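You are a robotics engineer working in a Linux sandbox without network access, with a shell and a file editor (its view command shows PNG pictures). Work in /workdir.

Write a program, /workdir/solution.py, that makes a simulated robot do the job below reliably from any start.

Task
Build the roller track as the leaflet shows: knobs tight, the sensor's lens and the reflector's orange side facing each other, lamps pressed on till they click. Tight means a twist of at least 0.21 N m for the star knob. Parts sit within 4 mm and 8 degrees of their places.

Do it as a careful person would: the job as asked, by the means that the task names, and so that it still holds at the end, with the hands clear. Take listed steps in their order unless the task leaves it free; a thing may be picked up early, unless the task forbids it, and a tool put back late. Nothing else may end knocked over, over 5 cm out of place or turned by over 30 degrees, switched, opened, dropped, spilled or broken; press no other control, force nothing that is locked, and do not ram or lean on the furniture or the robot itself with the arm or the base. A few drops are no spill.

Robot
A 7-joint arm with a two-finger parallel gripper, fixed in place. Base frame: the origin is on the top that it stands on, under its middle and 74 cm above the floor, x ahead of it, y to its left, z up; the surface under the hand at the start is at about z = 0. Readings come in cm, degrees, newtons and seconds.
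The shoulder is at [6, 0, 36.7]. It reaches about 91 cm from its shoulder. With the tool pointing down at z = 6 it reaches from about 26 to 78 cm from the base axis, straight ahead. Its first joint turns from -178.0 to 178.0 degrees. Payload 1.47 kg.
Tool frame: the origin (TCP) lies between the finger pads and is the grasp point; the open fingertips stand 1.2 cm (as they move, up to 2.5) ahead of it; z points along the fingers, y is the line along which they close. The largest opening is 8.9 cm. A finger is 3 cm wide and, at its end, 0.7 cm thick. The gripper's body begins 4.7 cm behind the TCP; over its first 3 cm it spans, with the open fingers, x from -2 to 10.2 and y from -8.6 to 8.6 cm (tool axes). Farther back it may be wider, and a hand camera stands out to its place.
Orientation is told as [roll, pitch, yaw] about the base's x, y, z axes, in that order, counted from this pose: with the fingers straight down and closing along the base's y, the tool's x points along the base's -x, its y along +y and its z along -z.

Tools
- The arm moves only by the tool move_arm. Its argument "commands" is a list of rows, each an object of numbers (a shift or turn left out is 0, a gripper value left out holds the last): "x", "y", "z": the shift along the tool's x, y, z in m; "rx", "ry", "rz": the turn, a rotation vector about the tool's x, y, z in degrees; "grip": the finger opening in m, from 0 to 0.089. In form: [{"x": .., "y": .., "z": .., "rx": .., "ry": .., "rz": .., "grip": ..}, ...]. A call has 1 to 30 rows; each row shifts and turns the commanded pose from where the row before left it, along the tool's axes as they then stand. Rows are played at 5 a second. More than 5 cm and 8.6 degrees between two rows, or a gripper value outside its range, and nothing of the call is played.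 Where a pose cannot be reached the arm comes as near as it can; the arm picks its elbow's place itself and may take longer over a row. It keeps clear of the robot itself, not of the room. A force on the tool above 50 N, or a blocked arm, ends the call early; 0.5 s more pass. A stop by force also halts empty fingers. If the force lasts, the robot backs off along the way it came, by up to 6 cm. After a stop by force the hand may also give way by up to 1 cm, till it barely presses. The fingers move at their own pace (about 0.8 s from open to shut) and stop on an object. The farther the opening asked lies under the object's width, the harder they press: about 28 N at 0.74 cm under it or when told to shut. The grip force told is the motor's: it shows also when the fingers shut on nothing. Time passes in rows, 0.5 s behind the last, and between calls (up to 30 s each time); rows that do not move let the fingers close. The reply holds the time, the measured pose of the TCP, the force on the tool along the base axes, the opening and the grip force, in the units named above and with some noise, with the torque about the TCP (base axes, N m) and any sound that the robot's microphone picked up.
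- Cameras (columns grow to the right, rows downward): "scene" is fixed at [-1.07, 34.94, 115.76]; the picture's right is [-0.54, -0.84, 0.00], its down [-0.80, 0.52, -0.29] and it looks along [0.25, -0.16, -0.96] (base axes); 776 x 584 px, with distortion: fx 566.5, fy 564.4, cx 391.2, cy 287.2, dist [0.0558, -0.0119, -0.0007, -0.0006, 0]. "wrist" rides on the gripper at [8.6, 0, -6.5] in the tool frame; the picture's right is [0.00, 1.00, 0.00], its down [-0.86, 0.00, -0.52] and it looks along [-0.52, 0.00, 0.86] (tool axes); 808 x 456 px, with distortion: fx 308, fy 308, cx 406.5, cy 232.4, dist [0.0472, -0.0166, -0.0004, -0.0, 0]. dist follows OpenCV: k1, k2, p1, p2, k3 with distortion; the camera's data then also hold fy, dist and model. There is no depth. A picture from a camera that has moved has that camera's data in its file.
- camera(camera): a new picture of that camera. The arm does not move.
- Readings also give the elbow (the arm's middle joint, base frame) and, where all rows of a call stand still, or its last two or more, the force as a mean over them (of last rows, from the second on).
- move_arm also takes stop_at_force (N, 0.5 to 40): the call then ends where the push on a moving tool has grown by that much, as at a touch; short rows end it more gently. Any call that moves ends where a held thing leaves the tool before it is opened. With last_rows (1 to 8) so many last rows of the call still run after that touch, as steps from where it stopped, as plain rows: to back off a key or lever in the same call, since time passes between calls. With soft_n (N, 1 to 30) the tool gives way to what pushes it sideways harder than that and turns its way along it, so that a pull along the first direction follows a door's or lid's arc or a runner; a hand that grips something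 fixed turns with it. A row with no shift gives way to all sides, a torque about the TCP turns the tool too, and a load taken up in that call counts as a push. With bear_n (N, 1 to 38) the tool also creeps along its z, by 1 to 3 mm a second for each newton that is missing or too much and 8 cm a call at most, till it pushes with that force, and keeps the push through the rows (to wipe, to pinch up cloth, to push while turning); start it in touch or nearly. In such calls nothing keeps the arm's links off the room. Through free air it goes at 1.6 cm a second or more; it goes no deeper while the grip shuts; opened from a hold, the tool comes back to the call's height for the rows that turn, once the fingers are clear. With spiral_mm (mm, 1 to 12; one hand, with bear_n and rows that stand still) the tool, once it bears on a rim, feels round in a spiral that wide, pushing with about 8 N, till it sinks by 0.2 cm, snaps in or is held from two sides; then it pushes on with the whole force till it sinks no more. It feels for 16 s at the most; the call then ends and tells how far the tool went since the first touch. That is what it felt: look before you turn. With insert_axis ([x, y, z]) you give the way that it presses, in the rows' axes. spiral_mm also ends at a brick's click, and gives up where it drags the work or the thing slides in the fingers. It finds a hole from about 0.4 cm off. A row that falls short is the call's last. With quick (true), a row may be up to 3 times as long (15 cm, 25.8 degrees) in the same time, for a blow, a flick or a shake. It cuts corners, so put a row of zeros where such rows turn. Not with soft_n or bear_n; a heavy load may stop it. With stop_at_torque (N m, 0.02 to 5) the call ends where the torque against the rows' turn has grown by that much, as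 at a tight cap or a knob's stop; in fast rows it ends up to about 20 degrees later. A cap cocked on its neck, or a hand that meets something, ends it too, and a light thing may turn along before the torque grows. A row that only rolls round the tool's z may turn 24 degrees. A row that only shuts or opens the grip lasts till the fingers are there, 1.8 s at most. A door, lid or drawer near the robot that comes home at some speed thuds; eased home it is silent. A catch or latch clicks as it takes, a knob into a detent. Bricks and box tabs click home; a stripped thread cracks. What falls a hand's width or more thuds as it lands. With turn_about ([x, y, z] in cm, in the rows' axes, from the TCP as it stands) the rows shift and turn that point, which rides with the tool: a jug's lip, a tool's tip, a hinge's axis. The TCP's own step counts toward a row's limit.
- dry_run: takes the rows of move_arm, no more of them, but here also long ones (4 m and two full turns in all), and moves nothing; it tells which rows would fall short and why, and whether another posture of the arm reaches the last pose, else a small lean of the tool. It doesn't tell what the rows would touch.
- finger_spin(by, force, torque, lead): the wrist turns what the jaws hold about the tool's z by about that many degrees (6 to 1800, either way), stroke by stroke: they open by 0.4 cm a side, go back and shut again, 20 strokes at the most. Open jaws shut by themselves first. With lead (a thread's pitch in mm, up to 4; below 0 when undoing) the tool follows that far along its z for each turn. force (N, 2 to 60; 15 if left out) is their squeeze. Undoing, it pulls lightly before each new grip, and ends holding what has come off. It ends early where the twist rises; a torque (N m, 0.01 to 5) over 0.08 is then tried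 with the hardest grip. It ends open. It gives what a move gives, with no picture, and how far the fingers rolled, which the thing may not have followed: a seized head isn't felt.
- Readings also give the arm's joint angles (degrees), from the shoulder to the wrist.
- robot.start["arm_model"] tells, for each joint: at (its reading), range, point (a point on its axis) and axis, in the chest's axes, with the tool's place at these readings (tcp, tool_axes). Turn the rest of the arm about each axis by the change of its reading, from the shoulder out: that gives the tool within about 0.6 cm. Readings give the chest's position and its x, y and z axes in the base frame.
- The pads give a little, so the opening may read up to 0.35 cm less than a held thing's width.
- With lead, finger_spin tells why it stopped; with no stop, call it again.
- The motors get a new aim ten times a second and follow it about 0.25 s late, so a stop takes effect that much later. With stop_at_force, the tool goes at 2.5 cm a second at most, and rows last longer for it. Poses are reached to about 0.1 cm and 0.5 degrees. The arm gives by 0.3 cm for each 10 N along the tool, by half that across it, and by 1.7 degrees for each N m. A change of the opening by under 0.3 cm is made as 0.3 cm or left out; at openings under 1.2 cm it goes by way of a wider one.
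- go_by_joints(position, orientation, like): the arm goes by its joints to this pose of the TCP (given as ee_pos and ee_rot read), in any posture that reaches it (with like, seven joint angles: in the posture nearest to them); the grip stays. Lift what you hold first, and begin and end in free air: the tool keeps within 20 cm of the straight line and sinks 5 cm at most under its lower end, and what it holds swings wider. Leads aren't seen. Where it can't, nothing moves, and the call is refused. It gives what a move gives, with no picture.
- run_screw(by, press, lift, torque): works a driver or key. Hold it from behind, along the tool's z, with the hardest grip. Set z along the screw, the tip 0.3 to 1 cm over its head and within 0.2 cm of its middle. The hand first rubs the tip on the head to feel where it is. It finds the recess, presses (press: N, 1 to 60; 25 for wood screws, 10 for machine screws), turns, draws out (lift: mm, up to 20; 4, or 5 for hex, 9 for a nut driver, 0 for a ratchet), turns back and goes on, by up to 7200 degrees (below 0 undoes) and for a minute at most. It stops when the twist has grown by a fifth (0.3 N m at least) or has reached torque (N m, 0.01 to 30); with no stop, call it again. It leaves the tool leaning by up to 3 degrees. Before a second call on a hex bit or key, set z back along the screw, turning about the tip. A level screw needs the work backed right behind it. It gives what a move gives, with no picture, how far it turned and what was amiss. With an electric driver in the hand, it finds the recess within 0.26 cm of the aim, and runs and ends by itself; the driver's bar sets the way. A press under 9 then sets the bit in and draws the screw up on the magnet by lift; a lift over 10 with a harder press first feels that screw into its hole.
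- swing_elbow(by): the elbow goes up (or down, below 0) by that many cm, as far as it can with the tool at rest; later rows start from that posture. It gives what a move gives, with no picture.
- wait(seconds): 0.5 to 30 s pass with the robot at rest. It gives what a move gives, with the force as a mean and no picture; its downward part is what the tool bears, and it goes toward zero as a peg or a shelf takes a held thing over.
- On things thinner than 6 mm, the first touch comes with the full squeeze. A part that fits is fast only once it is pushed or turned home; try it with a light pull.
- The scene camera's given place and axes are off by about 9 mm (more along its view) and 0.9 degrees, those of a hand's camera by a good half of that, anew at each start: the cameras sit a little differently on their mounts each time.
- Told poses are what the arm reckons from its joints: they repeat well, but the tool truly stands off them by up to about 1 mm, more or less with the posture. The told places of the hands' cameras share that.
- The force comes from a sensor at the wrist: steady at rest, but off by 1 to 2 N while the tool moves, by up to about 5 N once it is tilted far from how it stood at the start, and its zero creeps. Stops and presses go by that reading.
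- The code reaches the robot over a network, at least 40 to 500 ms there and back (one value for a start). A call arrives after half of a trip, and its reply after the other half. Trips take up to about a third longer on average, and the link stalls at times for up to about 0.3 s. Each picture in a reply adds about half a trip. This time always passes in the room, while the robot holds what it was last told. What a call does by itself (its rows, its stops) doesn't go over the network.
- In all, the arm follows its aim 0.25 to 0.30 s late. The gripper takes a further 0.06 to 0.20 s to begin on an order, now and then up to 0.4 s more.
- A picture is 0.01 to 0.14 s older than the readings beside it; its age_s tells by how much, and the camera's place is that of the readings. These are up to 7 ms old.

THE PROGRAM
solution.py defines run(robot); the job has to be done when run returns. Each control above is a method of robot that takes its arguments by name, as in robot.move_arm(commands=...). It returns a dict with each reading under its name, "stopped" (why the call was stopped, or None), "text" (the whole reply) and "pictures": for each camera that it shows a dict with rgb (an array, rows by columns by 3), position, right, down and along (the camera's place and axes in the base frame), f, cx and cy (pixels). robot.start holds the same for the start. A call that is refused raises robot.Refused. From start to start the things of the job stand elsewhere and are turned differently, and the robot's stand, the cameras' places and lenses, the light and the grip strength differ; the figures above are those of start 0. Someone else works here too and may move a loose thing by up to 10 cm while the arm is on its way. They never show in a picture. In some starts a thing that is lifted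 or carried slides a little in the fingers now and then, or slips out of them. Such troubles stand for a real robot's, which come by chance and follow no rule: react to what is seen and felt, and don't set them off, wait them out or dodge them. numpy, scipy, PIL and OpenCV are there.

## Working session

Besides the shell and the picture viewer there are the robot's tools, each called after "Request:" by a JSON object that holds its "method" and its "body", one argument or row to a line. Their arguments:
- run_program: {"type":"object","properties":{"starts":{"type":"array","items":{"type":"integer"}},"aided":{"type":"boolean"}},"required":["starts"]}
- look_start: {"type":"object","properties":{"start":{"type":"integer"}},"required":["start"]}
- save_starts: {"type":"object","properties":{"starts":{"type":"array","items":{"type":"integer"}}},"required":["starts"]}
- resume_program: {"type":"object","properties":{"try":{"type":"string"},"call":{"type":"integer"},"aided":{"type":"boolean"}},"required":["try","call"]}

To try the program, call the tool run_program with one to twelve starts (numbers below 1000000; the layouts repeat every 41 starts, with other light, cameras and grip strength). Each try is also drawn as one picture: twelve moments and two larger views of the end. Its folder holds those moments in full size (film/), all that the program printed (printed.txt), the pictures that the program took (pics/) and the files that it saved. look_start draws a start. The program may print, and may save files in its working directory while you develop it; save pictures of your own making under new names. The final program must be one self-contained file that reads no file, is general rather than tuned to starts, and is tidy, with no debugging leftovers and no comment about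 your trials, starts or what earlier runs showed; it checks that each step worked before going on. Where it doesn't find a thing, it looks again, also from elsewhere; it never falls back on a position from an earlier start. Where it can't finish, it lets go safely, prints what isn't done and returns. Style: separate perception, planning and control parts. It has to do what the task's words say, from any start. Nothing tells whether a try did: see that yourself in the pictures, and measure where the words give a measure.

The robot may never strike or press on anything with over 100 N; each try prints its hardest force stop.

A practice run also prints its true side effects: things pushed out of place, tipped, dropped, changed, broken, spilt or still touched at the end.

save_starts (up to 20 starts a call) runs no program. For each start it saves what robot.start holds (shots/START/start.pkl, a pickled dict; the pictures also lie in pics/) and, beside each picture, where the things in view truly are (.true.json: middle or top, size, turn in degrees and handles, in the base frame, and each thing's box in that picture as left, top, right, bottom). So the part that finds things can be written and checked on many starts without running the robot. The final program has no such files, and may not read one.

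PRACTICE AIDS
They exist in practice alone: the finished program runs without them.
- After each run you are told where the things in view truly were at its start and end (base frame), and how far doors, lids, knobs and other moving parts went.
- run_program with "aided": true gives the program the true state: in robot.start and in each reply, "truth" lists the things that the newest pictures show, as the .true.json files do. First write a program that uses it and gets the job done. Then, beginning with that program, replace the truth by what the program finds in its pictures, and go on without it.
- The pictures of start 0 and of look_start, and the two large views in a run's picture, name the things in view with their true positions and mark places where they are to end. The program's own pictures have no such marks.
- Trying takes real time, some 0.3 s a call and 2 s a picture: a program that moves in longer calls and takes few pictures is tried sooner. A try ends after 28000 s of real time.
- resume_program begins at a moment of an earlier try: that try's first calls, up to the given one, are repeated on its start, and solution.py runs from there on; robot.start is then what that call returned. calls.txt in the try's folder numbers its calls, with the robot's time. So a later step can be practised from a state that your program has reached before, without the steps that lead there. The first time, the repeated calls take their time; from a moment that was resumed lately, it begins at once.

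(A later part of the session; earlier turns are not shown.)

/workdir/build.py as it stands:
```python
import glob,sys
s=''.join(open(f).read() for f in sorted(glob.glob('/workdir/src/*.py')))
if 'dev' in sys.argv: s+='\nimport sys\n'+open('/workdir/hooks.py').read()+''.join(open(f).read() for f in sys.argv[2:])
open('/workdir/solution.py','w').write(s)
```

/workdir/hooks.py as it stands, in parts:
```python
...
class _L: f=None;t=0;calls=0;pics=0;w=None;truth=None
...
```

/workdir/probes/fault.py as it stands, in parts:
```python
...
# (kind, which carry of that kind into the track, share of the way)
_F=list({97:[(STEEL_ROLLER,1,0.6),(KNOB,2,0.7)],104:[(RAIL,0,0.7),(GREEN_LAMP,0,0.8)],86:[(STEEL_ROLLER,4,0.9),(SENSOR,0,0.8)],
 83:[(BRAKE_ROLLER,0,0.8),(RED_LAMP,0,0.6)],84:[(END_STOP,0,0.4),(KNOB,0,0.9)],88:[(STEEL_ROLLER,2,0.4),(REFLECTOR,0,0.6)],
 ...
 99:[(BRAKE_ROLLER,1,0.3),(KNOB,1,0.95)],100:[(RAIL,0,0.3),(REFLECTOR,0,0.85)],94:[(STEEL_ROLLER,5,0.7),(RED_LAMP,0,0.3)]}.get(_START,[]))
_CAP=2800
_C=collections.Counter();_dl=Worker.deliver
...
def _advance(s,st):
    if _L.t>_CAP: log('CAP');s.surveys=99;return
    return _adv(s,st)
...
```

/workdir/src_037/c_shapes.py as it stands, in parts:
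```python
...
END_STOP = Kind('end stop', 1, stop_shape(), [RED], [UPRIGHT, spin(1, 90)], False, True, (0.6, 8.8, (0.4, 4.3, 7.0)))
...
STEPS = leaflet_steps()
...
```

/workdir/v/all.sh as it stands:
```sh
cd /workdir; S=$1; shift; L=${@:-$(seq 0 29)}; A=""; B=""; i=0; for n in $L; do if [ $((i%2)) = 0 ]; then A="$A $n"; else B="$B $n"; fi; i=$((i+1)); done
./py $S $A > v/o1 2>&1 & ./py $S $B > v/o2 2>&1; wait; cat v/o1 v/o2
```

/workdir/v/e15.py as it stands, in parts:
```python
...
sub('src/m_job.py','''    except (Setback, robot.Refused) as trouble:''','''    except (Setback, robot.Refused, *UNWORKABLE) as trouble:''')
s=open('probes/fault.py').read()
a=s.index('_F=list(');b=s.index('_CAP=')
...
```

```bash
cd /workdir && cat v/plan.py; ls v/scene*.pkl | wc -l
```

```text
from dev import *
def lean(T): return int(round(angle_between(T[:3,2],-Z)))
def cost(m): return m.grip.cost+m.pick.cost+m.drop.cost
def show(m,t):
    if not isinstance(m,Move): return f'SHOVE({m.part.kind.name[:4]} top={m.on_top} c{m.pick.cost:.1f} {(m.place-m.part.pose)[:2,3].round()} {t:.0f}s)'
    return f"{m.part.kind.name[:4]}{'>'+m.step.name[-1] if m.step else '_park'}[{lean(m.pick.tool)},{lean(m.drop.tool)} c{cost(m):.0f}{' side' if len(m.pick.loaded)>2 else ''}{' flip' if abs(m.pick.loaded_joints[4]-m.drop.loaded_joints[4])>110 else ''}{'' if t<6 else ' %.0fs'%t}]"
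import signal
def _to(*a): raise TimeoutError
signal.signal(signal.SIGALRM,_to)
if __name__=='__main__':
  for n in sys.argv[1:]:
    sc=loadscene(n);pl=Planner(sc);t0=time.time();out=[];q=np.array([92.6,-41.9,-60.5,118.0,-35.7,86.4,-137.9]);moves=0
    def do(m,t):
        global q,moves
        s=show(m,time.time()-t);moves+=1
        if not isinstance(m,Move): out.append(s);m.part.pose=m.place;m.part.clear=False;return
        if Room(sc.obstacles()).route(q,m.pick.empty_joints,m.pick.opening) is None: s+='!NOROUTE1'
        if Room(sc.obstacles(m.part)).route(m.pick.loaded_joints,m.drop.loaded_joints,m.grip.width,apply(inverse(m.grip.tool),m.part.kind.points[::3])) is None: s+='!NOROUTE2';savescene(sc,f'{n}_nr');print(n,m.step and STEPS.index(m.step),m.pick.loaded_joints.round(),m.drop.loaded_joints.round(),m.pick.tool[:3,3],m.drop.tool[:3,3]);pickle.dump((m.pick.loaded_joints,m.drop.loaded_joints,m.grip.width,apply(inverse(m.grip.tool),m.part.kind.points[::3]),sc.obstacles(m.part).fields()),open(f'v/nr{n}.pkl','wb'))
        if os.environ.get('V'): print('   ',s,m.part.middle(),m.drop.place[:3,3],m.drop.place[:3,2],m.grip.width)
        q=m.drop.empty_joints;m.part.pose=m.drop.place;m.part.step=m.step;m.part.clear=True
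        if (not m.step and m.part.kind is not KNOB) or cost(m)>(8 if m.step else 14) or '!' in s or 's]' in s: out.append(s)
    stop=False
    for st in STEPS:
        if stop: break
        for k in range(7):
            t=time.time();signal.alarm(120)
            try: m=pl.clearing_move(st) or pl.next_move(st)
            except TimeoutError: m=None;stop=True
            signal.alarm(0)
            if not m: savescene(sc,f'{n}_{STEPS.index(st)}');out.append(f'**NONE {st.name} {STEPS.index(st)} {time.time()-t:.0f}s');break
            if k==1 and st.kind is not KNOB: savescene(sc,f'{n}_{STEPS.index(st)}')
            signal.alarm(20)
            try: do(m,t)
            except TimeoutError: out.append('SLOWROUTE '+show(m,0));stop=True;break
            signal.alarm(0)
            if sc.fitted(st): break
        else: out.append(f'**LOOP {st.name}')
    print(n,' '.join(out),f'{moves} moves {time.time()-t0:.0f}s',flush=True)
91
```

```bash
cd /workdir && timeout 570 bash v/all.sh v/plan.py 2>&1 | cut -c1-420
```

```text
0 stee>3[2,2 c4 7s] stee>5[6,2 c4 8s] 25 moves 34s
2 stee>1[6,2 c4 7s] stee>4[2,2 c4 8s] 26 moves 31s
4 stee>1[2,2 c3 9s] star_park[31,60 c16] 24 moves 22s
6 SHOVE(star top=False c4.8 [ 0. -6.] 19s) 27 moves 39s
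8 guid>l[12,12 c11] gree_park[40,50 c9] red _park[40,50 c9] 25 moves 17s
10 star_park[41,30 c16] guid>l[12,12 c15 flip] 27 moves 24s
12 guid_park[0,0 c1 side] stee>2[6,2 c4 6s] stee>6[12,12 c9] guid>l[0,0 c2 14s] star_park[30,60 c15 17s] 27 moves 66s
14 guid>l[0,0 c10 flip] star_park[30,60 c14] sens_park[50,40 c13] 24 moves 15s
16 sens_park[0,0 c0] stee>2[6,2 c4 7s] 25 moves 20s
18 star_park[41,50 c15] 23 moves 19s
20 guid>l[12,12 c9 flip] 25 moves 26s
22 red _park[0,0 c1] star_park[36,60 c17] star_park[36,60 c17] 27 moves 25s
24 star_park[30,60 c14 flip] star_park[41,50 c18] 23 moves 13s
26 guid_park[0,0 c8 side] star_park[36,20 c16] guid>l[12,12 c12 side flip] 27 moves 28s
28 SHOVE(sens top=False c5.9 [-4. -9.] 51s) stee>5[6,2 c4 7s] star_park[36,60 c18 flip] sens>r[50,40 c18 flip] 25 moves 72s
1 red _park[0,0 c2] sens_park[41,50 c15 flip] 27 moves 26s
3 stee>3[2,2 c4 7s] gree_park[50,40 c10] 25 moves 19s
5 sens_park[0,0 c1] stee>5[2,2 c4 6s] star_park[31,60 c15] 25 moves 24s
7 star_park[40,0 c16] 25 moves 20s
9 star_park[31,60 c16] 23 moves 12s
11 brak>8[16,12 c9 6s] guid>l[0,0 c10 flip] 25 moves 33s
13 star_park[31,60 c14] 23 moves 18s
15 star_park[36,60 c21] stee>5[2,2 c5 9s] 23 moves 24s
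17 stee>1[6,2 c4 6s] star_park[53,40 c16] 24 moves 18s
19 brak_park[33,25 c17] sens_park[41,50 c13] 25 moves 19s
21 red _park[0,0 c0] brak>8[26,25 c9 flip] star_park[44,50 c14] gree_park[40,50 c11] 25 moves 19s
23 stee>2[2,2 c4 6s] guid>l[0,0 c8 flip] star_park[51,40 c15] refl_park[0,0 c1] refl>r[50,40 c11] 27 moves 33s
25 refl_park[0,0 c1] 25 moves 20s
27 SHOVE(stee top=True c2.8 [-1. 10.] 39s) gree_park[0,0 c4] star_park[31,60 c15] 26 moves 52s
29 star_park[31,60 c20] 25 moves 22s
```

```bash
cd /workdir && python3 - <<'E'
import re
s=open('probes/fault.py').read()
a=s.index('_F=list(');b=s.index('_CAP=')
s=s[:a]+"_F=[(END_STOP,0,{123:0.2,125:0.4,127:0.55,128:0.7,131:0.3,135:0.85,139:0.97,144:0.5}.get(_START,0.5))]\n"+s[b:]
s=s.replace('_CAP=2800','_CAP=1500').replace("if _L.t>_CAP:","if _L.t>_CAP or STEPS.index(st)>8:")
open('probes/stopdrop.py','w').write(s)
E
python3 build.py dev probes/stopdrop.py; cp -r src src_038
```

```text
(no output)
```

Request:
{"method": "run_program", "body": {
  "starts": [123,125,127,128,131,135,139,144],
  "aided": true
}}

```text
start 123: the program ran to its end; ended at 1618 s after 622 calls; force stops 0; side effects: none; picture: runs/038_start123/film.png
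truly, at the start (base frame, cm): steel roller middle [21.5, 42.9, 1.2], turned 27.0 degrees; steel roller middle [32.1, 51.7, 2.4], turned -5.0 degrees; steel roller middle [40.5, 51.0, 2.4], turned -5.0 degrees; steel roller middle [44.7, 50.6, 2.4], turned -5.0 degrees; steel roller middle [53.0, 49.8, 2.4], turned -5.0 degrees; steel roller middle [57.2, 49.5, 2.4], turned -5.0 degrees; brake roller middle [36.3, 51.3, 2.4], turned -5.0 degrees; brake roller middle [48.8, 50.2, 2.4], turned -5.0 degrees; end stop middle [60.6, 49.2, 4.3], turned -5.0 degrees; guide rail middle [35.5, -11.7, 1.2], turned 0.0 degrees; guide rail middle [34.1, -18.2, 1.2], turned 1.0 degrees; parcel sensor middle [20.2, -33.4, 5.2], turned -61.0 degrees; reflector middle [28.4, -28.3, 5.2], turned 174.0 degrees; star knob middle [38.9, -31.0, 2.7], turned -119.0 degrees; star knob middle [14.6, -25.6, 2.7], turned 64.0 degrees; star knob middle [57.5, -13.9, 1.5], turned -133.0 degrees
truly, at the end (base frame, cm): steel roller middle [32.6, 31.8, 5.3], turned -90.0 degrees; steel roller middle [32.6, 27.2, 5.3], turned -90.0 degrees; steel roller middle [32.6, 22.6, 5.3], turned -90.0 degrees; steel roller middle [32.6, 18.0, 5.3], turned -90.0 degrees; steel roller middle [32.5, 13.4, 5.3], turned -90.0 degrees; steel roller middle [32.6, 8.8, 5.3], turned -90.0 degrees; brake roller middle [32.6, 4.2, 5.3], turned -90.0 degrees; brake roller middle [32.6, -0.4, 5.3], turned -90.0 degrees; end stop middle [39.7, 50.9, 2.1], turned 89.0 degrees; guide rail middle [35.5, -11.7, 1.2], turned 0.0 degrees; guide rail middle [34.1, -18.2, 1.2], turned 1.0 degrees; parcel sensor middle [20.2, -33.4, 5.2], turned -61.0 degrees; reflector middle [28.4, -28.3, 5.2], turned 174.0 degrees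; star knob middle [38.9, -31.0, 2.7], turned -119.0 degrees; star knob middle [14.6, -25.6, 2.7], turned 64.0 degrees; star knob middle [57.5, -13.9, 1.5], turned -133.0 degrees
Looking again: the end stop slipped out of the fingers.
Looking again: the end stop does not sit as it should.
Looking again: the end stop does not sit as it should.
Looking again: the fingers did not close on the end stop.
Looking again: the end stop is caught.
Looking again: the end stop did not get to its place.
Looking again: the end stop was left where the hand was.
Looking again: the end stop does not sit as it should.
Looking again: the end stop does not sit as it should.
Looking again: the end stop is caught.
Looking again: the end stop does not sit as it should.
Looking again: the camera did not get to where it can see.
Looking again: the arm did not get through.
Looking again: the arm did not get through.
Looking again: the camera did not get to where it can see.
Not done: end stop, far guide rail, near guide rail, star knob 1, star knob 2, star knob 3, star knob 4, reflector, sensor, green lamp, red lamp.

start 125: the program ran to its end; ended at 1512 s after 656 calls; force stops 0; side effects: none; picture: runs/038_start125/film.png
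truly, at the start (base frame, cm): steel roller middle [25.9, 43.1, 2.4], turned 3.0 degrees; steel roller middle [34.3, 43.5, 2.4], turned 3.0 degrees; steel roller middle [38.5, 43.8, 2.4], turned 3.0 degrees; steel roller middle [46.9, 44.2, 2.4], turned 3.0 degrees; steel roller middle [51.1, 44.4, 2.4], turned 3.0 degrees; brake roller middle [30.1, 43.3, 2.4], turned 3.0 degrees; brake roller middle [42.7, 44.0, 2.4], turned 3.0 degrees; end stop middle [54.5, 44.6, 4.3], turned 3.0 degrees; guide rail middle [36.6, -17.2, 1.2], turned -1.0 degrees; guide rail middle [35.5, -22.9, 1.2], turned 0.0 degrees; parcel sensor middle [16.0, -35.3, 4.0], turned -98.0 degrees; reflector middle [28.2, -31.3, 5.2], turned 87.0 degrees; star knob middle [44.5, -44.5, 1.5], turned 151.0 degrees; star knob middle [35.6, -42.5, 1.5], turned 128.0 degrees; star knob middle [47.2, -3.6, 1.5], turned -7.0 degrees; star knob middle [36.3, 0.8, 1.5], turned 144.0 degrees
truly, at the end (base frame, cm): steel roller middle [32.5, 3.9, 5.3], turned -90.0 degrees; steel roller middle [32.5, 22.2, 5.3], turned -90.0 degrees; steel roller middle [32.5, 26.8, 5.3], turned -90.0 degrees; steel roller middle [32.6, 17.6, 5.3], turned -90.0 degrees; steel roller middle [32.6, 13.0, 5.3], turned -90.0 degrees; steel roller middle [32.5, 8.4, 5.3], turned -90.0 degrees; brake roller middle [32.6, -0.8, 5.3], turned -90.0 degrees; brake roller middle [32.5, -5.3, 5.3], turned -90.0 degrees; end stop middle [64.1, 46.8, 0.2], turned -64.0 degrees; guide rail middle [36.6, -17.2, 1.2], turned -1.0 degrees; guide rail middle [35.5, -22.9, 1.2], turned 0.0 degrees; parcel sensor middle [16.0, -35.3, 4.0], turned -98.0 degrees; reflector middle [28.2, -31.3, 5.2], turned 87.0 degrees; star knob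 middle [44.5, -44.5, 1.5], turned 151.0 degrees; star knob middle [35.6, -42.5, 1.5], turned 128.0 degrees; star knob middle [47.2, -3.6, 1.5], turned -7.0 degrees
Looking again: the fingers did not close on the steel roller.
Looking again: the end stop slipped out of the fingers.
Looking again: the end stop slipped out of the fingers.
Looking again: the end stop does not sit as it should.
Looking again: the end stop did not get to its place.
Looking again: the end stop was left where the hand was.
Looking again: the end stop did not get to its place.
Looking again: the end stop was left where the hand was.
Looking again: the end stop does not sit as it should.
Looking again: the end stop did not get to its place.
Looking again: the end stop was left where the hand was.
Looking again: the end stop did not get to its place.
Looking again: the end stop was left where the hand was.
Looking again: the end stop did not get to its place.
Looking again: the end stop was left where the hand was.
Not done: end stop, far guide rail, near guide rail, star knob 1, star knob 2, star knob 3, star knob 4, reflector, sensor, green lamp, red lamp.

start 127: the program ran to its end; ended at 1533 s after 812 calls; force stops 0; side effects: none; picture: runs/038_start127/film.png
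truly, at the start (base frame, cm): steel roller middle [36.2, 33.4, 1.2], turned 166.0 degrees; steel roller middle [43.1, 20.6, 2.4], turned -45.0 degrees; steel roller middle [49.1, 14.7, 2.4], turned -45.0 degrees; steel roller middle [52.1, 11.7, 2.4], turned -45.0 degrees; steel roller middle [58.1, 5.8, 2.4], turned -45.0 degrees; steel roller middle [73.9, -11.8, 1.2], turned -178.0 degrees; brake roller middle [27.8, 10.8, 1.2], turned 42.0 degrees; brake roller middle [55.1, 8.8, 2.4], turned -45.0 degrees; end stop middle [63.5, 0.5, 4.3], turned -45.0 degrees; guide rail middle [14.7, -38.6, 1.2], turned -44.0 degrees; guide rail middle [8.4, -39.8, 1.2], turned -45.0 degrees; parcel sensor middle [-17.3, -44.8, 4.0], turned 135.0 degrees; reflector middle [24.7, -57.8, 4.0], turned -25.0 degrees; star knob middle [22.4, -17.9, 1.5], turned 116.0 degrees; star knob middle [30.0, -41.1, 1.5], turned 3.0 degrees; star knob middle [20.1, -32.4, 1.5], turned 118.0 degrees
truly, at the end (base frame, cm): steel roller middle [25.7, -20.3, 5.3], turned 45.0 degrees; steel roller middle [32.2, -13.8, 5.3], turned -135.0 degrees; steel roller middle [35.4, -10.5, 5.3], turned -135.0 degrees; steel roller middle [42.0, -4.0, 5.3], turned -135.0 degrees; steel roller middle [38.7, -7.3, 5.3], turned -135.0 degrees; steel roller middle [29.0, -17.0, 5.3], turned -135.0 degrees; brake roller middle [22.5, -23.5, 5.3], turned 45.0 degrees; brake roller middle [19.2, -26.8, 5.3], turned -135.0 degrees; end stop middle [38.1, 28.2, 1.7], turned -46.0 degrees; guide rail middle [59.1, 30.1, 1.2], turned -45.0 degrees; guide rail middle [8.4, -39.8, 1.2], turned -45.0 degrees; parcel sensor middle [-17.3, -44.8, 4.0], turned 135.0 degrees; reflector middle [24.7, -57.8,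 4.0], turned -25.0 degrees; star knob middle [-13.0, -28.8, 1.5], turned 160.0 degrees; star knob middle [-24.0, -35.7, 1.5], turned 135.0 degrees; star knob middle [30.0, -41.1, 1.5], turned 3.0 degrees
Looking again: the end stop slipped out of the fingers.
Looking again: the end stop is caught.
Looking again: the end stop is caught.
Looking again: the end stop did not get to its place.
Looking again: the end stop was left where the hand was.
Looking again: the end stop does not sit as it should.
Looking again: the end stop is caught.
Looking again: the end stop does not sit as it should.
Looking again: the fingers did not close on the end stop.
Looking again: the end stop does not sit as it should.
Looking again: the fingers did not close on the end stop.
Looking again: the end stop is caught.
Looking again: the end stop does not sit as it should.
Looking again: the end stop slipped out of the fingers.
Looking again: the end stop slipped out of the fingers.
Not done: end stop, far guide rail, near guide rail, star knob 1, star knob 2, star knob 3, star knob 4, reflector, sensor, green lamp, red lamp.

start 128: the program ran to its end; ended at 1659 s after 728 calls; force stops 0; side effects: none; picture: runs/038_start128/film.png
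truly, at the start (base frame, cm): steel roller middle [25.5, 50.1, 1.2], turned 0.0 degrees; steel roller middle [33.4, 49.8, 2.4], turned 2.0 degrees; steel roller middle [41.8, 50.2, 2.4], turned 2.0 degrees; steel roller middle [37.7, 36.3, 1.2], turned 85.0 degrees; steel roller middle [54.4, 50.7, 2.4], turned 2.0 degrees; steel roller middle [58.6, 50.9, 2.4], turned 2.0 degrees; brake roller middle [37.6, 50.0, 2.4], turned 2.0 degrees; brake roller middle [50.2, 50.6, 2.4], turned 2.0 degrees; end stop middle [62.0, 51.1, 4.3], turned 2.0 degrees; guide rail middle [49.3, 13.4, 1.2], turned 92.0 degrees; guide rail middle [35.5, -17.9, 1.2], turned 0.0 degrees; parcel sensor middle [32.2, -4.3, 4.0], turned 4.0 degrees; reflector middle [55.7, -23.4, 4.0], turned 103.0 degrees; star knob middle [43.1, -12.2, 1.5], turned 4.0 degrees; star knob middle [26.7, 5.8, 1.5], turned -106.0 degrees; star knob middle [48.9, -40.1, 1.5], turned -169.0 degrees
truly, at the end (base frame, cm): steel roller middle [32.6, 27.3, 5.3], turned -90.0 degrees; steel roller middle [32.6, 22.6, 5.3], turned -90.0 degrees; steel roller middle [32.5, 18.0, 5.3], turned -90.0 degrees; steel roller middle [32.6, 31.8, 5.3], turned 90.0 degrees; steel roller middle [32.5, 13.4, 5.3], turned -90.0 degrees; steel roller middle [32.6, 8.8, 5.3], turned -90.0 degrees; brake roller middle [32.3, 4.2, 5.3], turned -90.0 degrees; brake roller middle [32.6, -0.3, 5.3], turned -90.0 degrees; end stop middle [23.8, 48.1, 0.7], turned 3.0 degrees; guide rail middle [48.4, 6.7, 1.2], turned 87.0 degrees; guide rail middle [35.5, -17.9, 1.2], turned 0.0 degrees; parcel sensor middle [1.1, 45.0, 1.0], turned 176.0 degrees; reflector middle [55.7, -23.4, 4.0], turned 103.0 degrees; star knob middle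 [13.9, -31.2, 1.5], turned 40.0 degrees; star knob middle [43.1, -12.2, 1.5], turned 4.0 degrees; star knob middle [0.9, 47.6, 1.3], turned -123.0 degrees
Looking again: the end stop slipped out of the fingers.
Looking again: the end stop does not sit as it should.
Looking again: the end stop does not sit as it should.
Looking again: the sensor is not where it was.
Looking again: the star knob is not where it was.
Looking again: the end stop does not sit as it should.
Looking again: the camera did not get to where it can see.
Not done: end stop, far guide rail, near guide rail, star knob 1, star knob 2, star knob 3, star knob 4, reflector, sensor, green lamp, red lamp.

start 131: the program ran to its end; ended at 1526 s after 551 calls; force stops 0; side effects: none; picture: runs/038_start131/film.png
truly, at the start (base frame, cm): steel roller middle [9.3, 60.0, 1.2], turned 37.0 degrees; steel roller middle [23.6, 56.7, 2.4], turned -2.0 degrees; steel roller middle [32.0, 56.4, 2.4], turned -2.0 degrees; steel roller middle [36.2, 56.2, 2.4], turned -2.0 degrees; steel roller middle [44.6, 56.0, 2.4], turned -2.0 degrees; steel roller middle [60.4, 55.6, 1.2], turned 7.0 degrees; brake roller middle [27.8, 56.5, 2.4], turned -2.0 degrees; brake roller middle [40.4, 56.1, 2.4], turned -2.0 degrees; end stop middle [52.2, 55.7, 4.3], turned -2.0 degrees; guide rail middle [33.2, -6.1, 1.2], turned 4.0 degrees; guide rail middle [37.1, -13.0, 1.2], turned -1.0 degrees; parcel sensor middle [25.3, -36.3, 4.0], turned -156.0 degrees; reflector middle [52.0, -27.4, 4.0], turned -158.0 degrees; star knob middle [45.8, -34.9, 1.5], turned 28.0 degrees; star knob middle [16.1, -29.9, 1.5], turned 157.0 degrees; star knob middle [12.0, -26.9, 1.5], turned 161.0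 degrees
truly, at the end (base frame, cm): steel roller middle [32.5, 13.8, 5.3], turned -90.0 degrees; steel roller middle [32.6, 27.6, 5.3], turned -90.0 degrees; steel roller middle [32.6, 36.8, 5.3], turned -90.0 degrees; steel roller middle [32.6, 32.3, 5.3], turned -90.0 degrees; steel roller middle [32.6, 23.0, 5.3], turned -90.0 degrees; steel roller middle [32.4, 18.4, 5.3], turned -90.0 degrees; brake roller middle [32.4, 4.6, 5.3], turned -90.0 degrees; brake roller middle [32.6, 9.2, 5.3], turned -90.0 degrees; end stop middle [48.0, 38.3, 0.2], turned -57.0 degrees; guide rail middle [33.2, -6.1, 1.2], turned 4.0 degrees; guide rail middle [37.1, -13.0, 1.2], turned -1.0 degrees; parcel sensor middle [25.3, -36.3, 4.0], turned -156.0 degrees; reflector middle [52.0, -27.4, 4.0], turned -158.0 degrees; star knob middle [45.8, -34.9, 1.5], turned 28.0 degrees; star knob middle [16.1, -29.9, 1.5], turned 157.0 degrees; star knob middle [12.0, -26.9, 1.5], turned 161.0 degrees
Looking again: the end stop slipped out of the fingers.
Not done: end stop, far guide rail, near guide rail, star knob 1, star knob 2, star knob 3, star knob 4, reflector, sensor, green lamp, red lamp.

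start 135: the program ran to its end; ended at 1376 s after 656 calls; force stops 0; side effects: none; picture: runs/038_start135/film.png
truly, at the start (base frame, cm): steel roller middle [9.9, 48.4, 1.2], turned 17.0 degrees; steel roller middle [33.0, 21.4, 1.2], turned 129.0 degrees; steel roller middle [34.4, 53.0, 2.4], turned 4.0 degrees; steel roller middle [38.6, 53.3, 2.4], turned 4.0 degrees; steel roller middle [47.0, 53.9, 2.4], turned 4.0 degrees; steel roller middle [61.0, 51.0, 1.2], turned 4.0 degrees; brake roller middle [30.2, 52.7, 2.4], turned 4.0 degrees; brake roller middle [42.8, 53.6, 2.4], turned 4.0 degrees; end stop middle [54.5, 54.4, 4.3], turned 4.0 degrees; guide rail middle [29.1, -10.3, 1.2], turned -3.0 degrees; guide rail middle [34.3, -17.9, 1.2], turned 1.0 degrees; parcel sensor middle [30.6, -39.3, 4.0], turned 120.0 degrees; reflector middle [31.6, -28.6, 5.2], turned 135.0 degrees; star knob middle [14.8, -37.1, 1.5], turned 29.0 degrees; star knob middle [37.3, 2.3, 1.5], turned 165.0 degrees; star knob middle [55.2, -24.7, 1.5], turned -150.0 degrees
truly, at the end (base frame, cm): steel roller middle [32.6, 18.0, 5.3], turned -90.0 degrees; steel roller middle [32.6, 31.8, 5.3], turned 90.0 degrees; steel roller middle [32.6, 27.3, 5.3], turned -90.0 degrees; steel roller middle [32.6, 22.6, 5.3], turned -90.0 degrees; steel roller middle [32.6, 13.4, 5.3], turned -90.0 degrees; steel roller middle [32.6, 8.9, 5.3], turned 90.0 degrees; brake roller middle [32.5, 4.3, 5.3], turned -90.0 degrees; brake roller middle [32.6, -0.4, 5.3], turned -90.0 degrees; end stop middle [34.8, 1.4, 5.7], turned 90.0 degrees; guide rail middle [-0.7, 47.1, 1.2], turned 90.0 degrees; guide rail middle [34.3, -17.9, 1.2], turned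 1.0 degrees; parcel sensor middle [30.6, -39.3, 4.0], turned 120.0 degrees; reflector middle [31.6, -28.6, 5.2], turned 135.0 degrees; star knob middle [14.8, -37.1, 1.5], turned 29.0 degrees; star knob middle [2.9, -37.2, 1.5], turned 0.0 degrees; star knob middle [55.2, -24.7, 1.5], turned -150.0 degrees
Looking again: the steel roller is not where it was.
Looking again: the end stop slipped out of the fingers.
Not done: end stop, far guide rail, near guide rail, star knob 1, star knob 2, star knob 3, star knob 4, reflector, sensor, green lamp, red lamp.

start 139: the program ran to its end; ended at 612 s after 326 calls; force stops 0; side effects: none; picture: runs/038_start139/film.png
truly, at the start (base frame, cm): steel roller middle [22.0, 44.8, 2.4], turned 0.0 degrees; steel roller middle [11.0, 35.1, 1.2], turned 5.0 degrees; steel roller middle [34.6, 44.9, 2.4], turned 0.0 degrees; steel roller middle [38.8, 44.9, 2.4], turned 0.0 degrees; steel roller middle [47.2, 44.9, 2.4], turned 0.0 degrees; steel roller middle [38.9, 31.4, 1.2], turned 96.0 degrees; brake roller middle [30.4, 44.8, 2.4], turned 0.0 degrees; brake roller middle [43.0, 44.9, 2.4], turned 0.0 degrees; end stop middle [54.8, 44.9, 4.3], turned 0.0 degrees; guide rail middle [35.1, -16.0, 1.2], turned -1.0 degrees; guide rail middle [30.4, -23.4, 1.2], turned 2.0 degrees; parcel sensor middle [36.9, -10.6, 4.0], turned 30.0 degrees; reflector middle [43.5, -32.6, 5.2], turned -48.0 degrees; star knob middle [16.2, -36.7, 1.5], turned 75.0 degrees; star knob middle [26.9, -44.8, 1.5], turned 13.0 degrees; star knob middle [34.3, 0.6, 1.5], turned 104.0 degrees
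truly, at the end (base frame, cm): steel roller middle [32.5, 8.4, 5.3], turned -90.0 degrees; steel roller middle [32.6, 17.6, 5.3], turned -90.0 degrees; steel roller middle [32.6, 22.2, 5.3], turned -90.0 degrees; steel roller middle [32.6, 13.0, 5.3], turned -90.0 degrees; steel roller middle [32.6, 3.8, 5.3], turned -90.0 degrees; steel roller middle [32.6, 26.8, 5.3], turned -90.0 degrees; brake roller middle [32.6, -0.8, 5.3], turned -90.0 degrees; brake roller middle [32.5, -5.3, 5.3], turned -90.0 degrees; end stop middle [32.5, -9.6, 6.5], turned -90.0 degrees; guide rail middle [35.1, -16.0, 1.2], turned -1.0 degrees; guide rail middle [30.4, -23.4, 1.2], turned 2.0 degrees; parcel sensor middle [5.6, -41.9, 4.0], turned 0.0 degrees; reflector middle [43.5, -32.6, 5.2], turned -48.0 degrees; star knob middle [16.2, -36.7, 1.5], turned 75.0 degrees; star knob middle [26.9, -44.8, 1.5], turned 13.0 degrees; star knob middle [-0.4, 48.1, 1.5], turned -150.0 degrees
Looking again: the end stop slipped out of the fingers.
Not done: far guide rail, near guide rail, star knob 1, star knob 2, star knob 3, star knob 4, reflector, sensor, green lamp, red lamp.

start 144: the program ran to its end; ended at 585 s after 317 calls; force stops 0; side effects: none; picture: runs/038_start144/film.png
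truly, at the start (base frame, cm): steel roller middle [19.0, 48.5, 2.4], turned 0.0 degrees; steel roller middle [23.2, 48.5, 2.4], turned 0.0 degrees; steel roller middle [31.6, 48.5, 2.4], turned 0.0 degrees; steel roller middle [30.6, 35.8, 1.2], turned -95.0 degrees; steel roller middle [44.2, 48.5, 2.4], turned 0.0 degrees; steel roller middle [48.4, 48.5, 2.4], turned 0.0 degrees; brake roller middle [15.1, 52.9, 1.2], turned 5.0 degrees; brake roller middle [57.3, 52.3, 1.2], turned -26.0 degrees; end stop middle [51.8, 48.5, 4.3], turned 0.0 degrees; guide rail middle [36.5, -12.8, 1.2], turned 0.0 degrees; guide rail middle [35.5, -17.9, 1.2], turned 0.0 degrees; parcel sensor middle [33.0, -28.6, 5.2], turned -176.0 degrees; reflector middle [26.5, -29.6, 5.2], turned 0.0 degrees; star knob middle [51.1, -38.3, 1.5], turned 173.0 degrees; star knob middle [52.3, -26.7, 1.5], turned 177.0 degrees; star knob middle [14.5, -35.9, 1.5], turned 101.0 degrees
truly, at the end (base frame, cm): steel roller middle [32.6, 13.3, 5.3], turned -90.0 degrees; steel roller middle [32.6, 22.6, 5.3], turned -90.0 degrees; steel roller middle [32.6, 27.3, 5.3], turned -90.0 degrees; steel roller middle [32.5, 31.9, 5.3], turned -90.0 degrees; steel roller middle [32.6, 18.0, 5.3], turned -90.0 degrees; steel roller middle [32.6, 8.8, 5.3], turned -90.0 degrees; brake roller middle [32.6, 4.2, 5.3], turned -90.0 degrees; brake roller middle [32.4, -0.4, 5.3], turned -90.0 degrees; end stop middle [32.3, -4.5, 6.5], turned 90.0 degrees; guide rail middle [36.5, -12.8, 1.2], turned 0.0 degrees; guide rail middle [35.5, -17.9, 1.2], turned 0.0 degrees; parcel sensor middle [33.0, -28.6, 5.2], turned -176.0 degrees; reflector middle [26.5, -29.6, 5.2], turned 0.0 degrees; star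 knob middle [51.1, -38.3, 1.5], turned 173.0 degrees; star knob middle [52.3, -26.7, 1.5], turned 177.0 degrees; star knob middle [14.5, -35.9, 1.5], turned 101.0 degrees
Looking again: the end stop slipped out of the fingers.
Not done: far guide rail, near guide rail, star knob 1, star knob 2, star knob 3, star knob 4, reflector, sensor, green lamp, red lamp.
```

```bash
cd /workdir; ls; wc -l src/*.py; cat build.py
```

```text
__pycache__
ba.py
build.py
data
dev.py
ex.py
geo0.py
he0.npy
hooks.py
kin.py
m0.py
m1.py
mont.py
pfit.py
pics
poses0.pkl
probes
py
rect.py
runs
shots
solution.py
src
src_034
src_036
src_037
src_038
start0
sub.py
t.py
v
xp.py
    17 src/a_head.py
   256 src/b_geometry.py
   209 src/c_shapes.py
   296 src/d_vision.py
   412 src/e_finding.py
   225 src/f_scene.py
   164 src/g_kinematics.py
   193 src/h_routes.py
   412 src/i_grips.py
    96 src/k_arm.py
   456 src/m_job.py
  2736 total
import glob,sys
s=''.join(open(f).read() for f in sorted(glob.glob('/workdir/src/*.py')))
if 'dev' in sys.argv: s+='\nimport sys\n'+open('/workdir/hooks.py').read()+''.join(open(f).read() for f in sys.argv[2:])
open('/workdir/solution.py','w').write(s)
```

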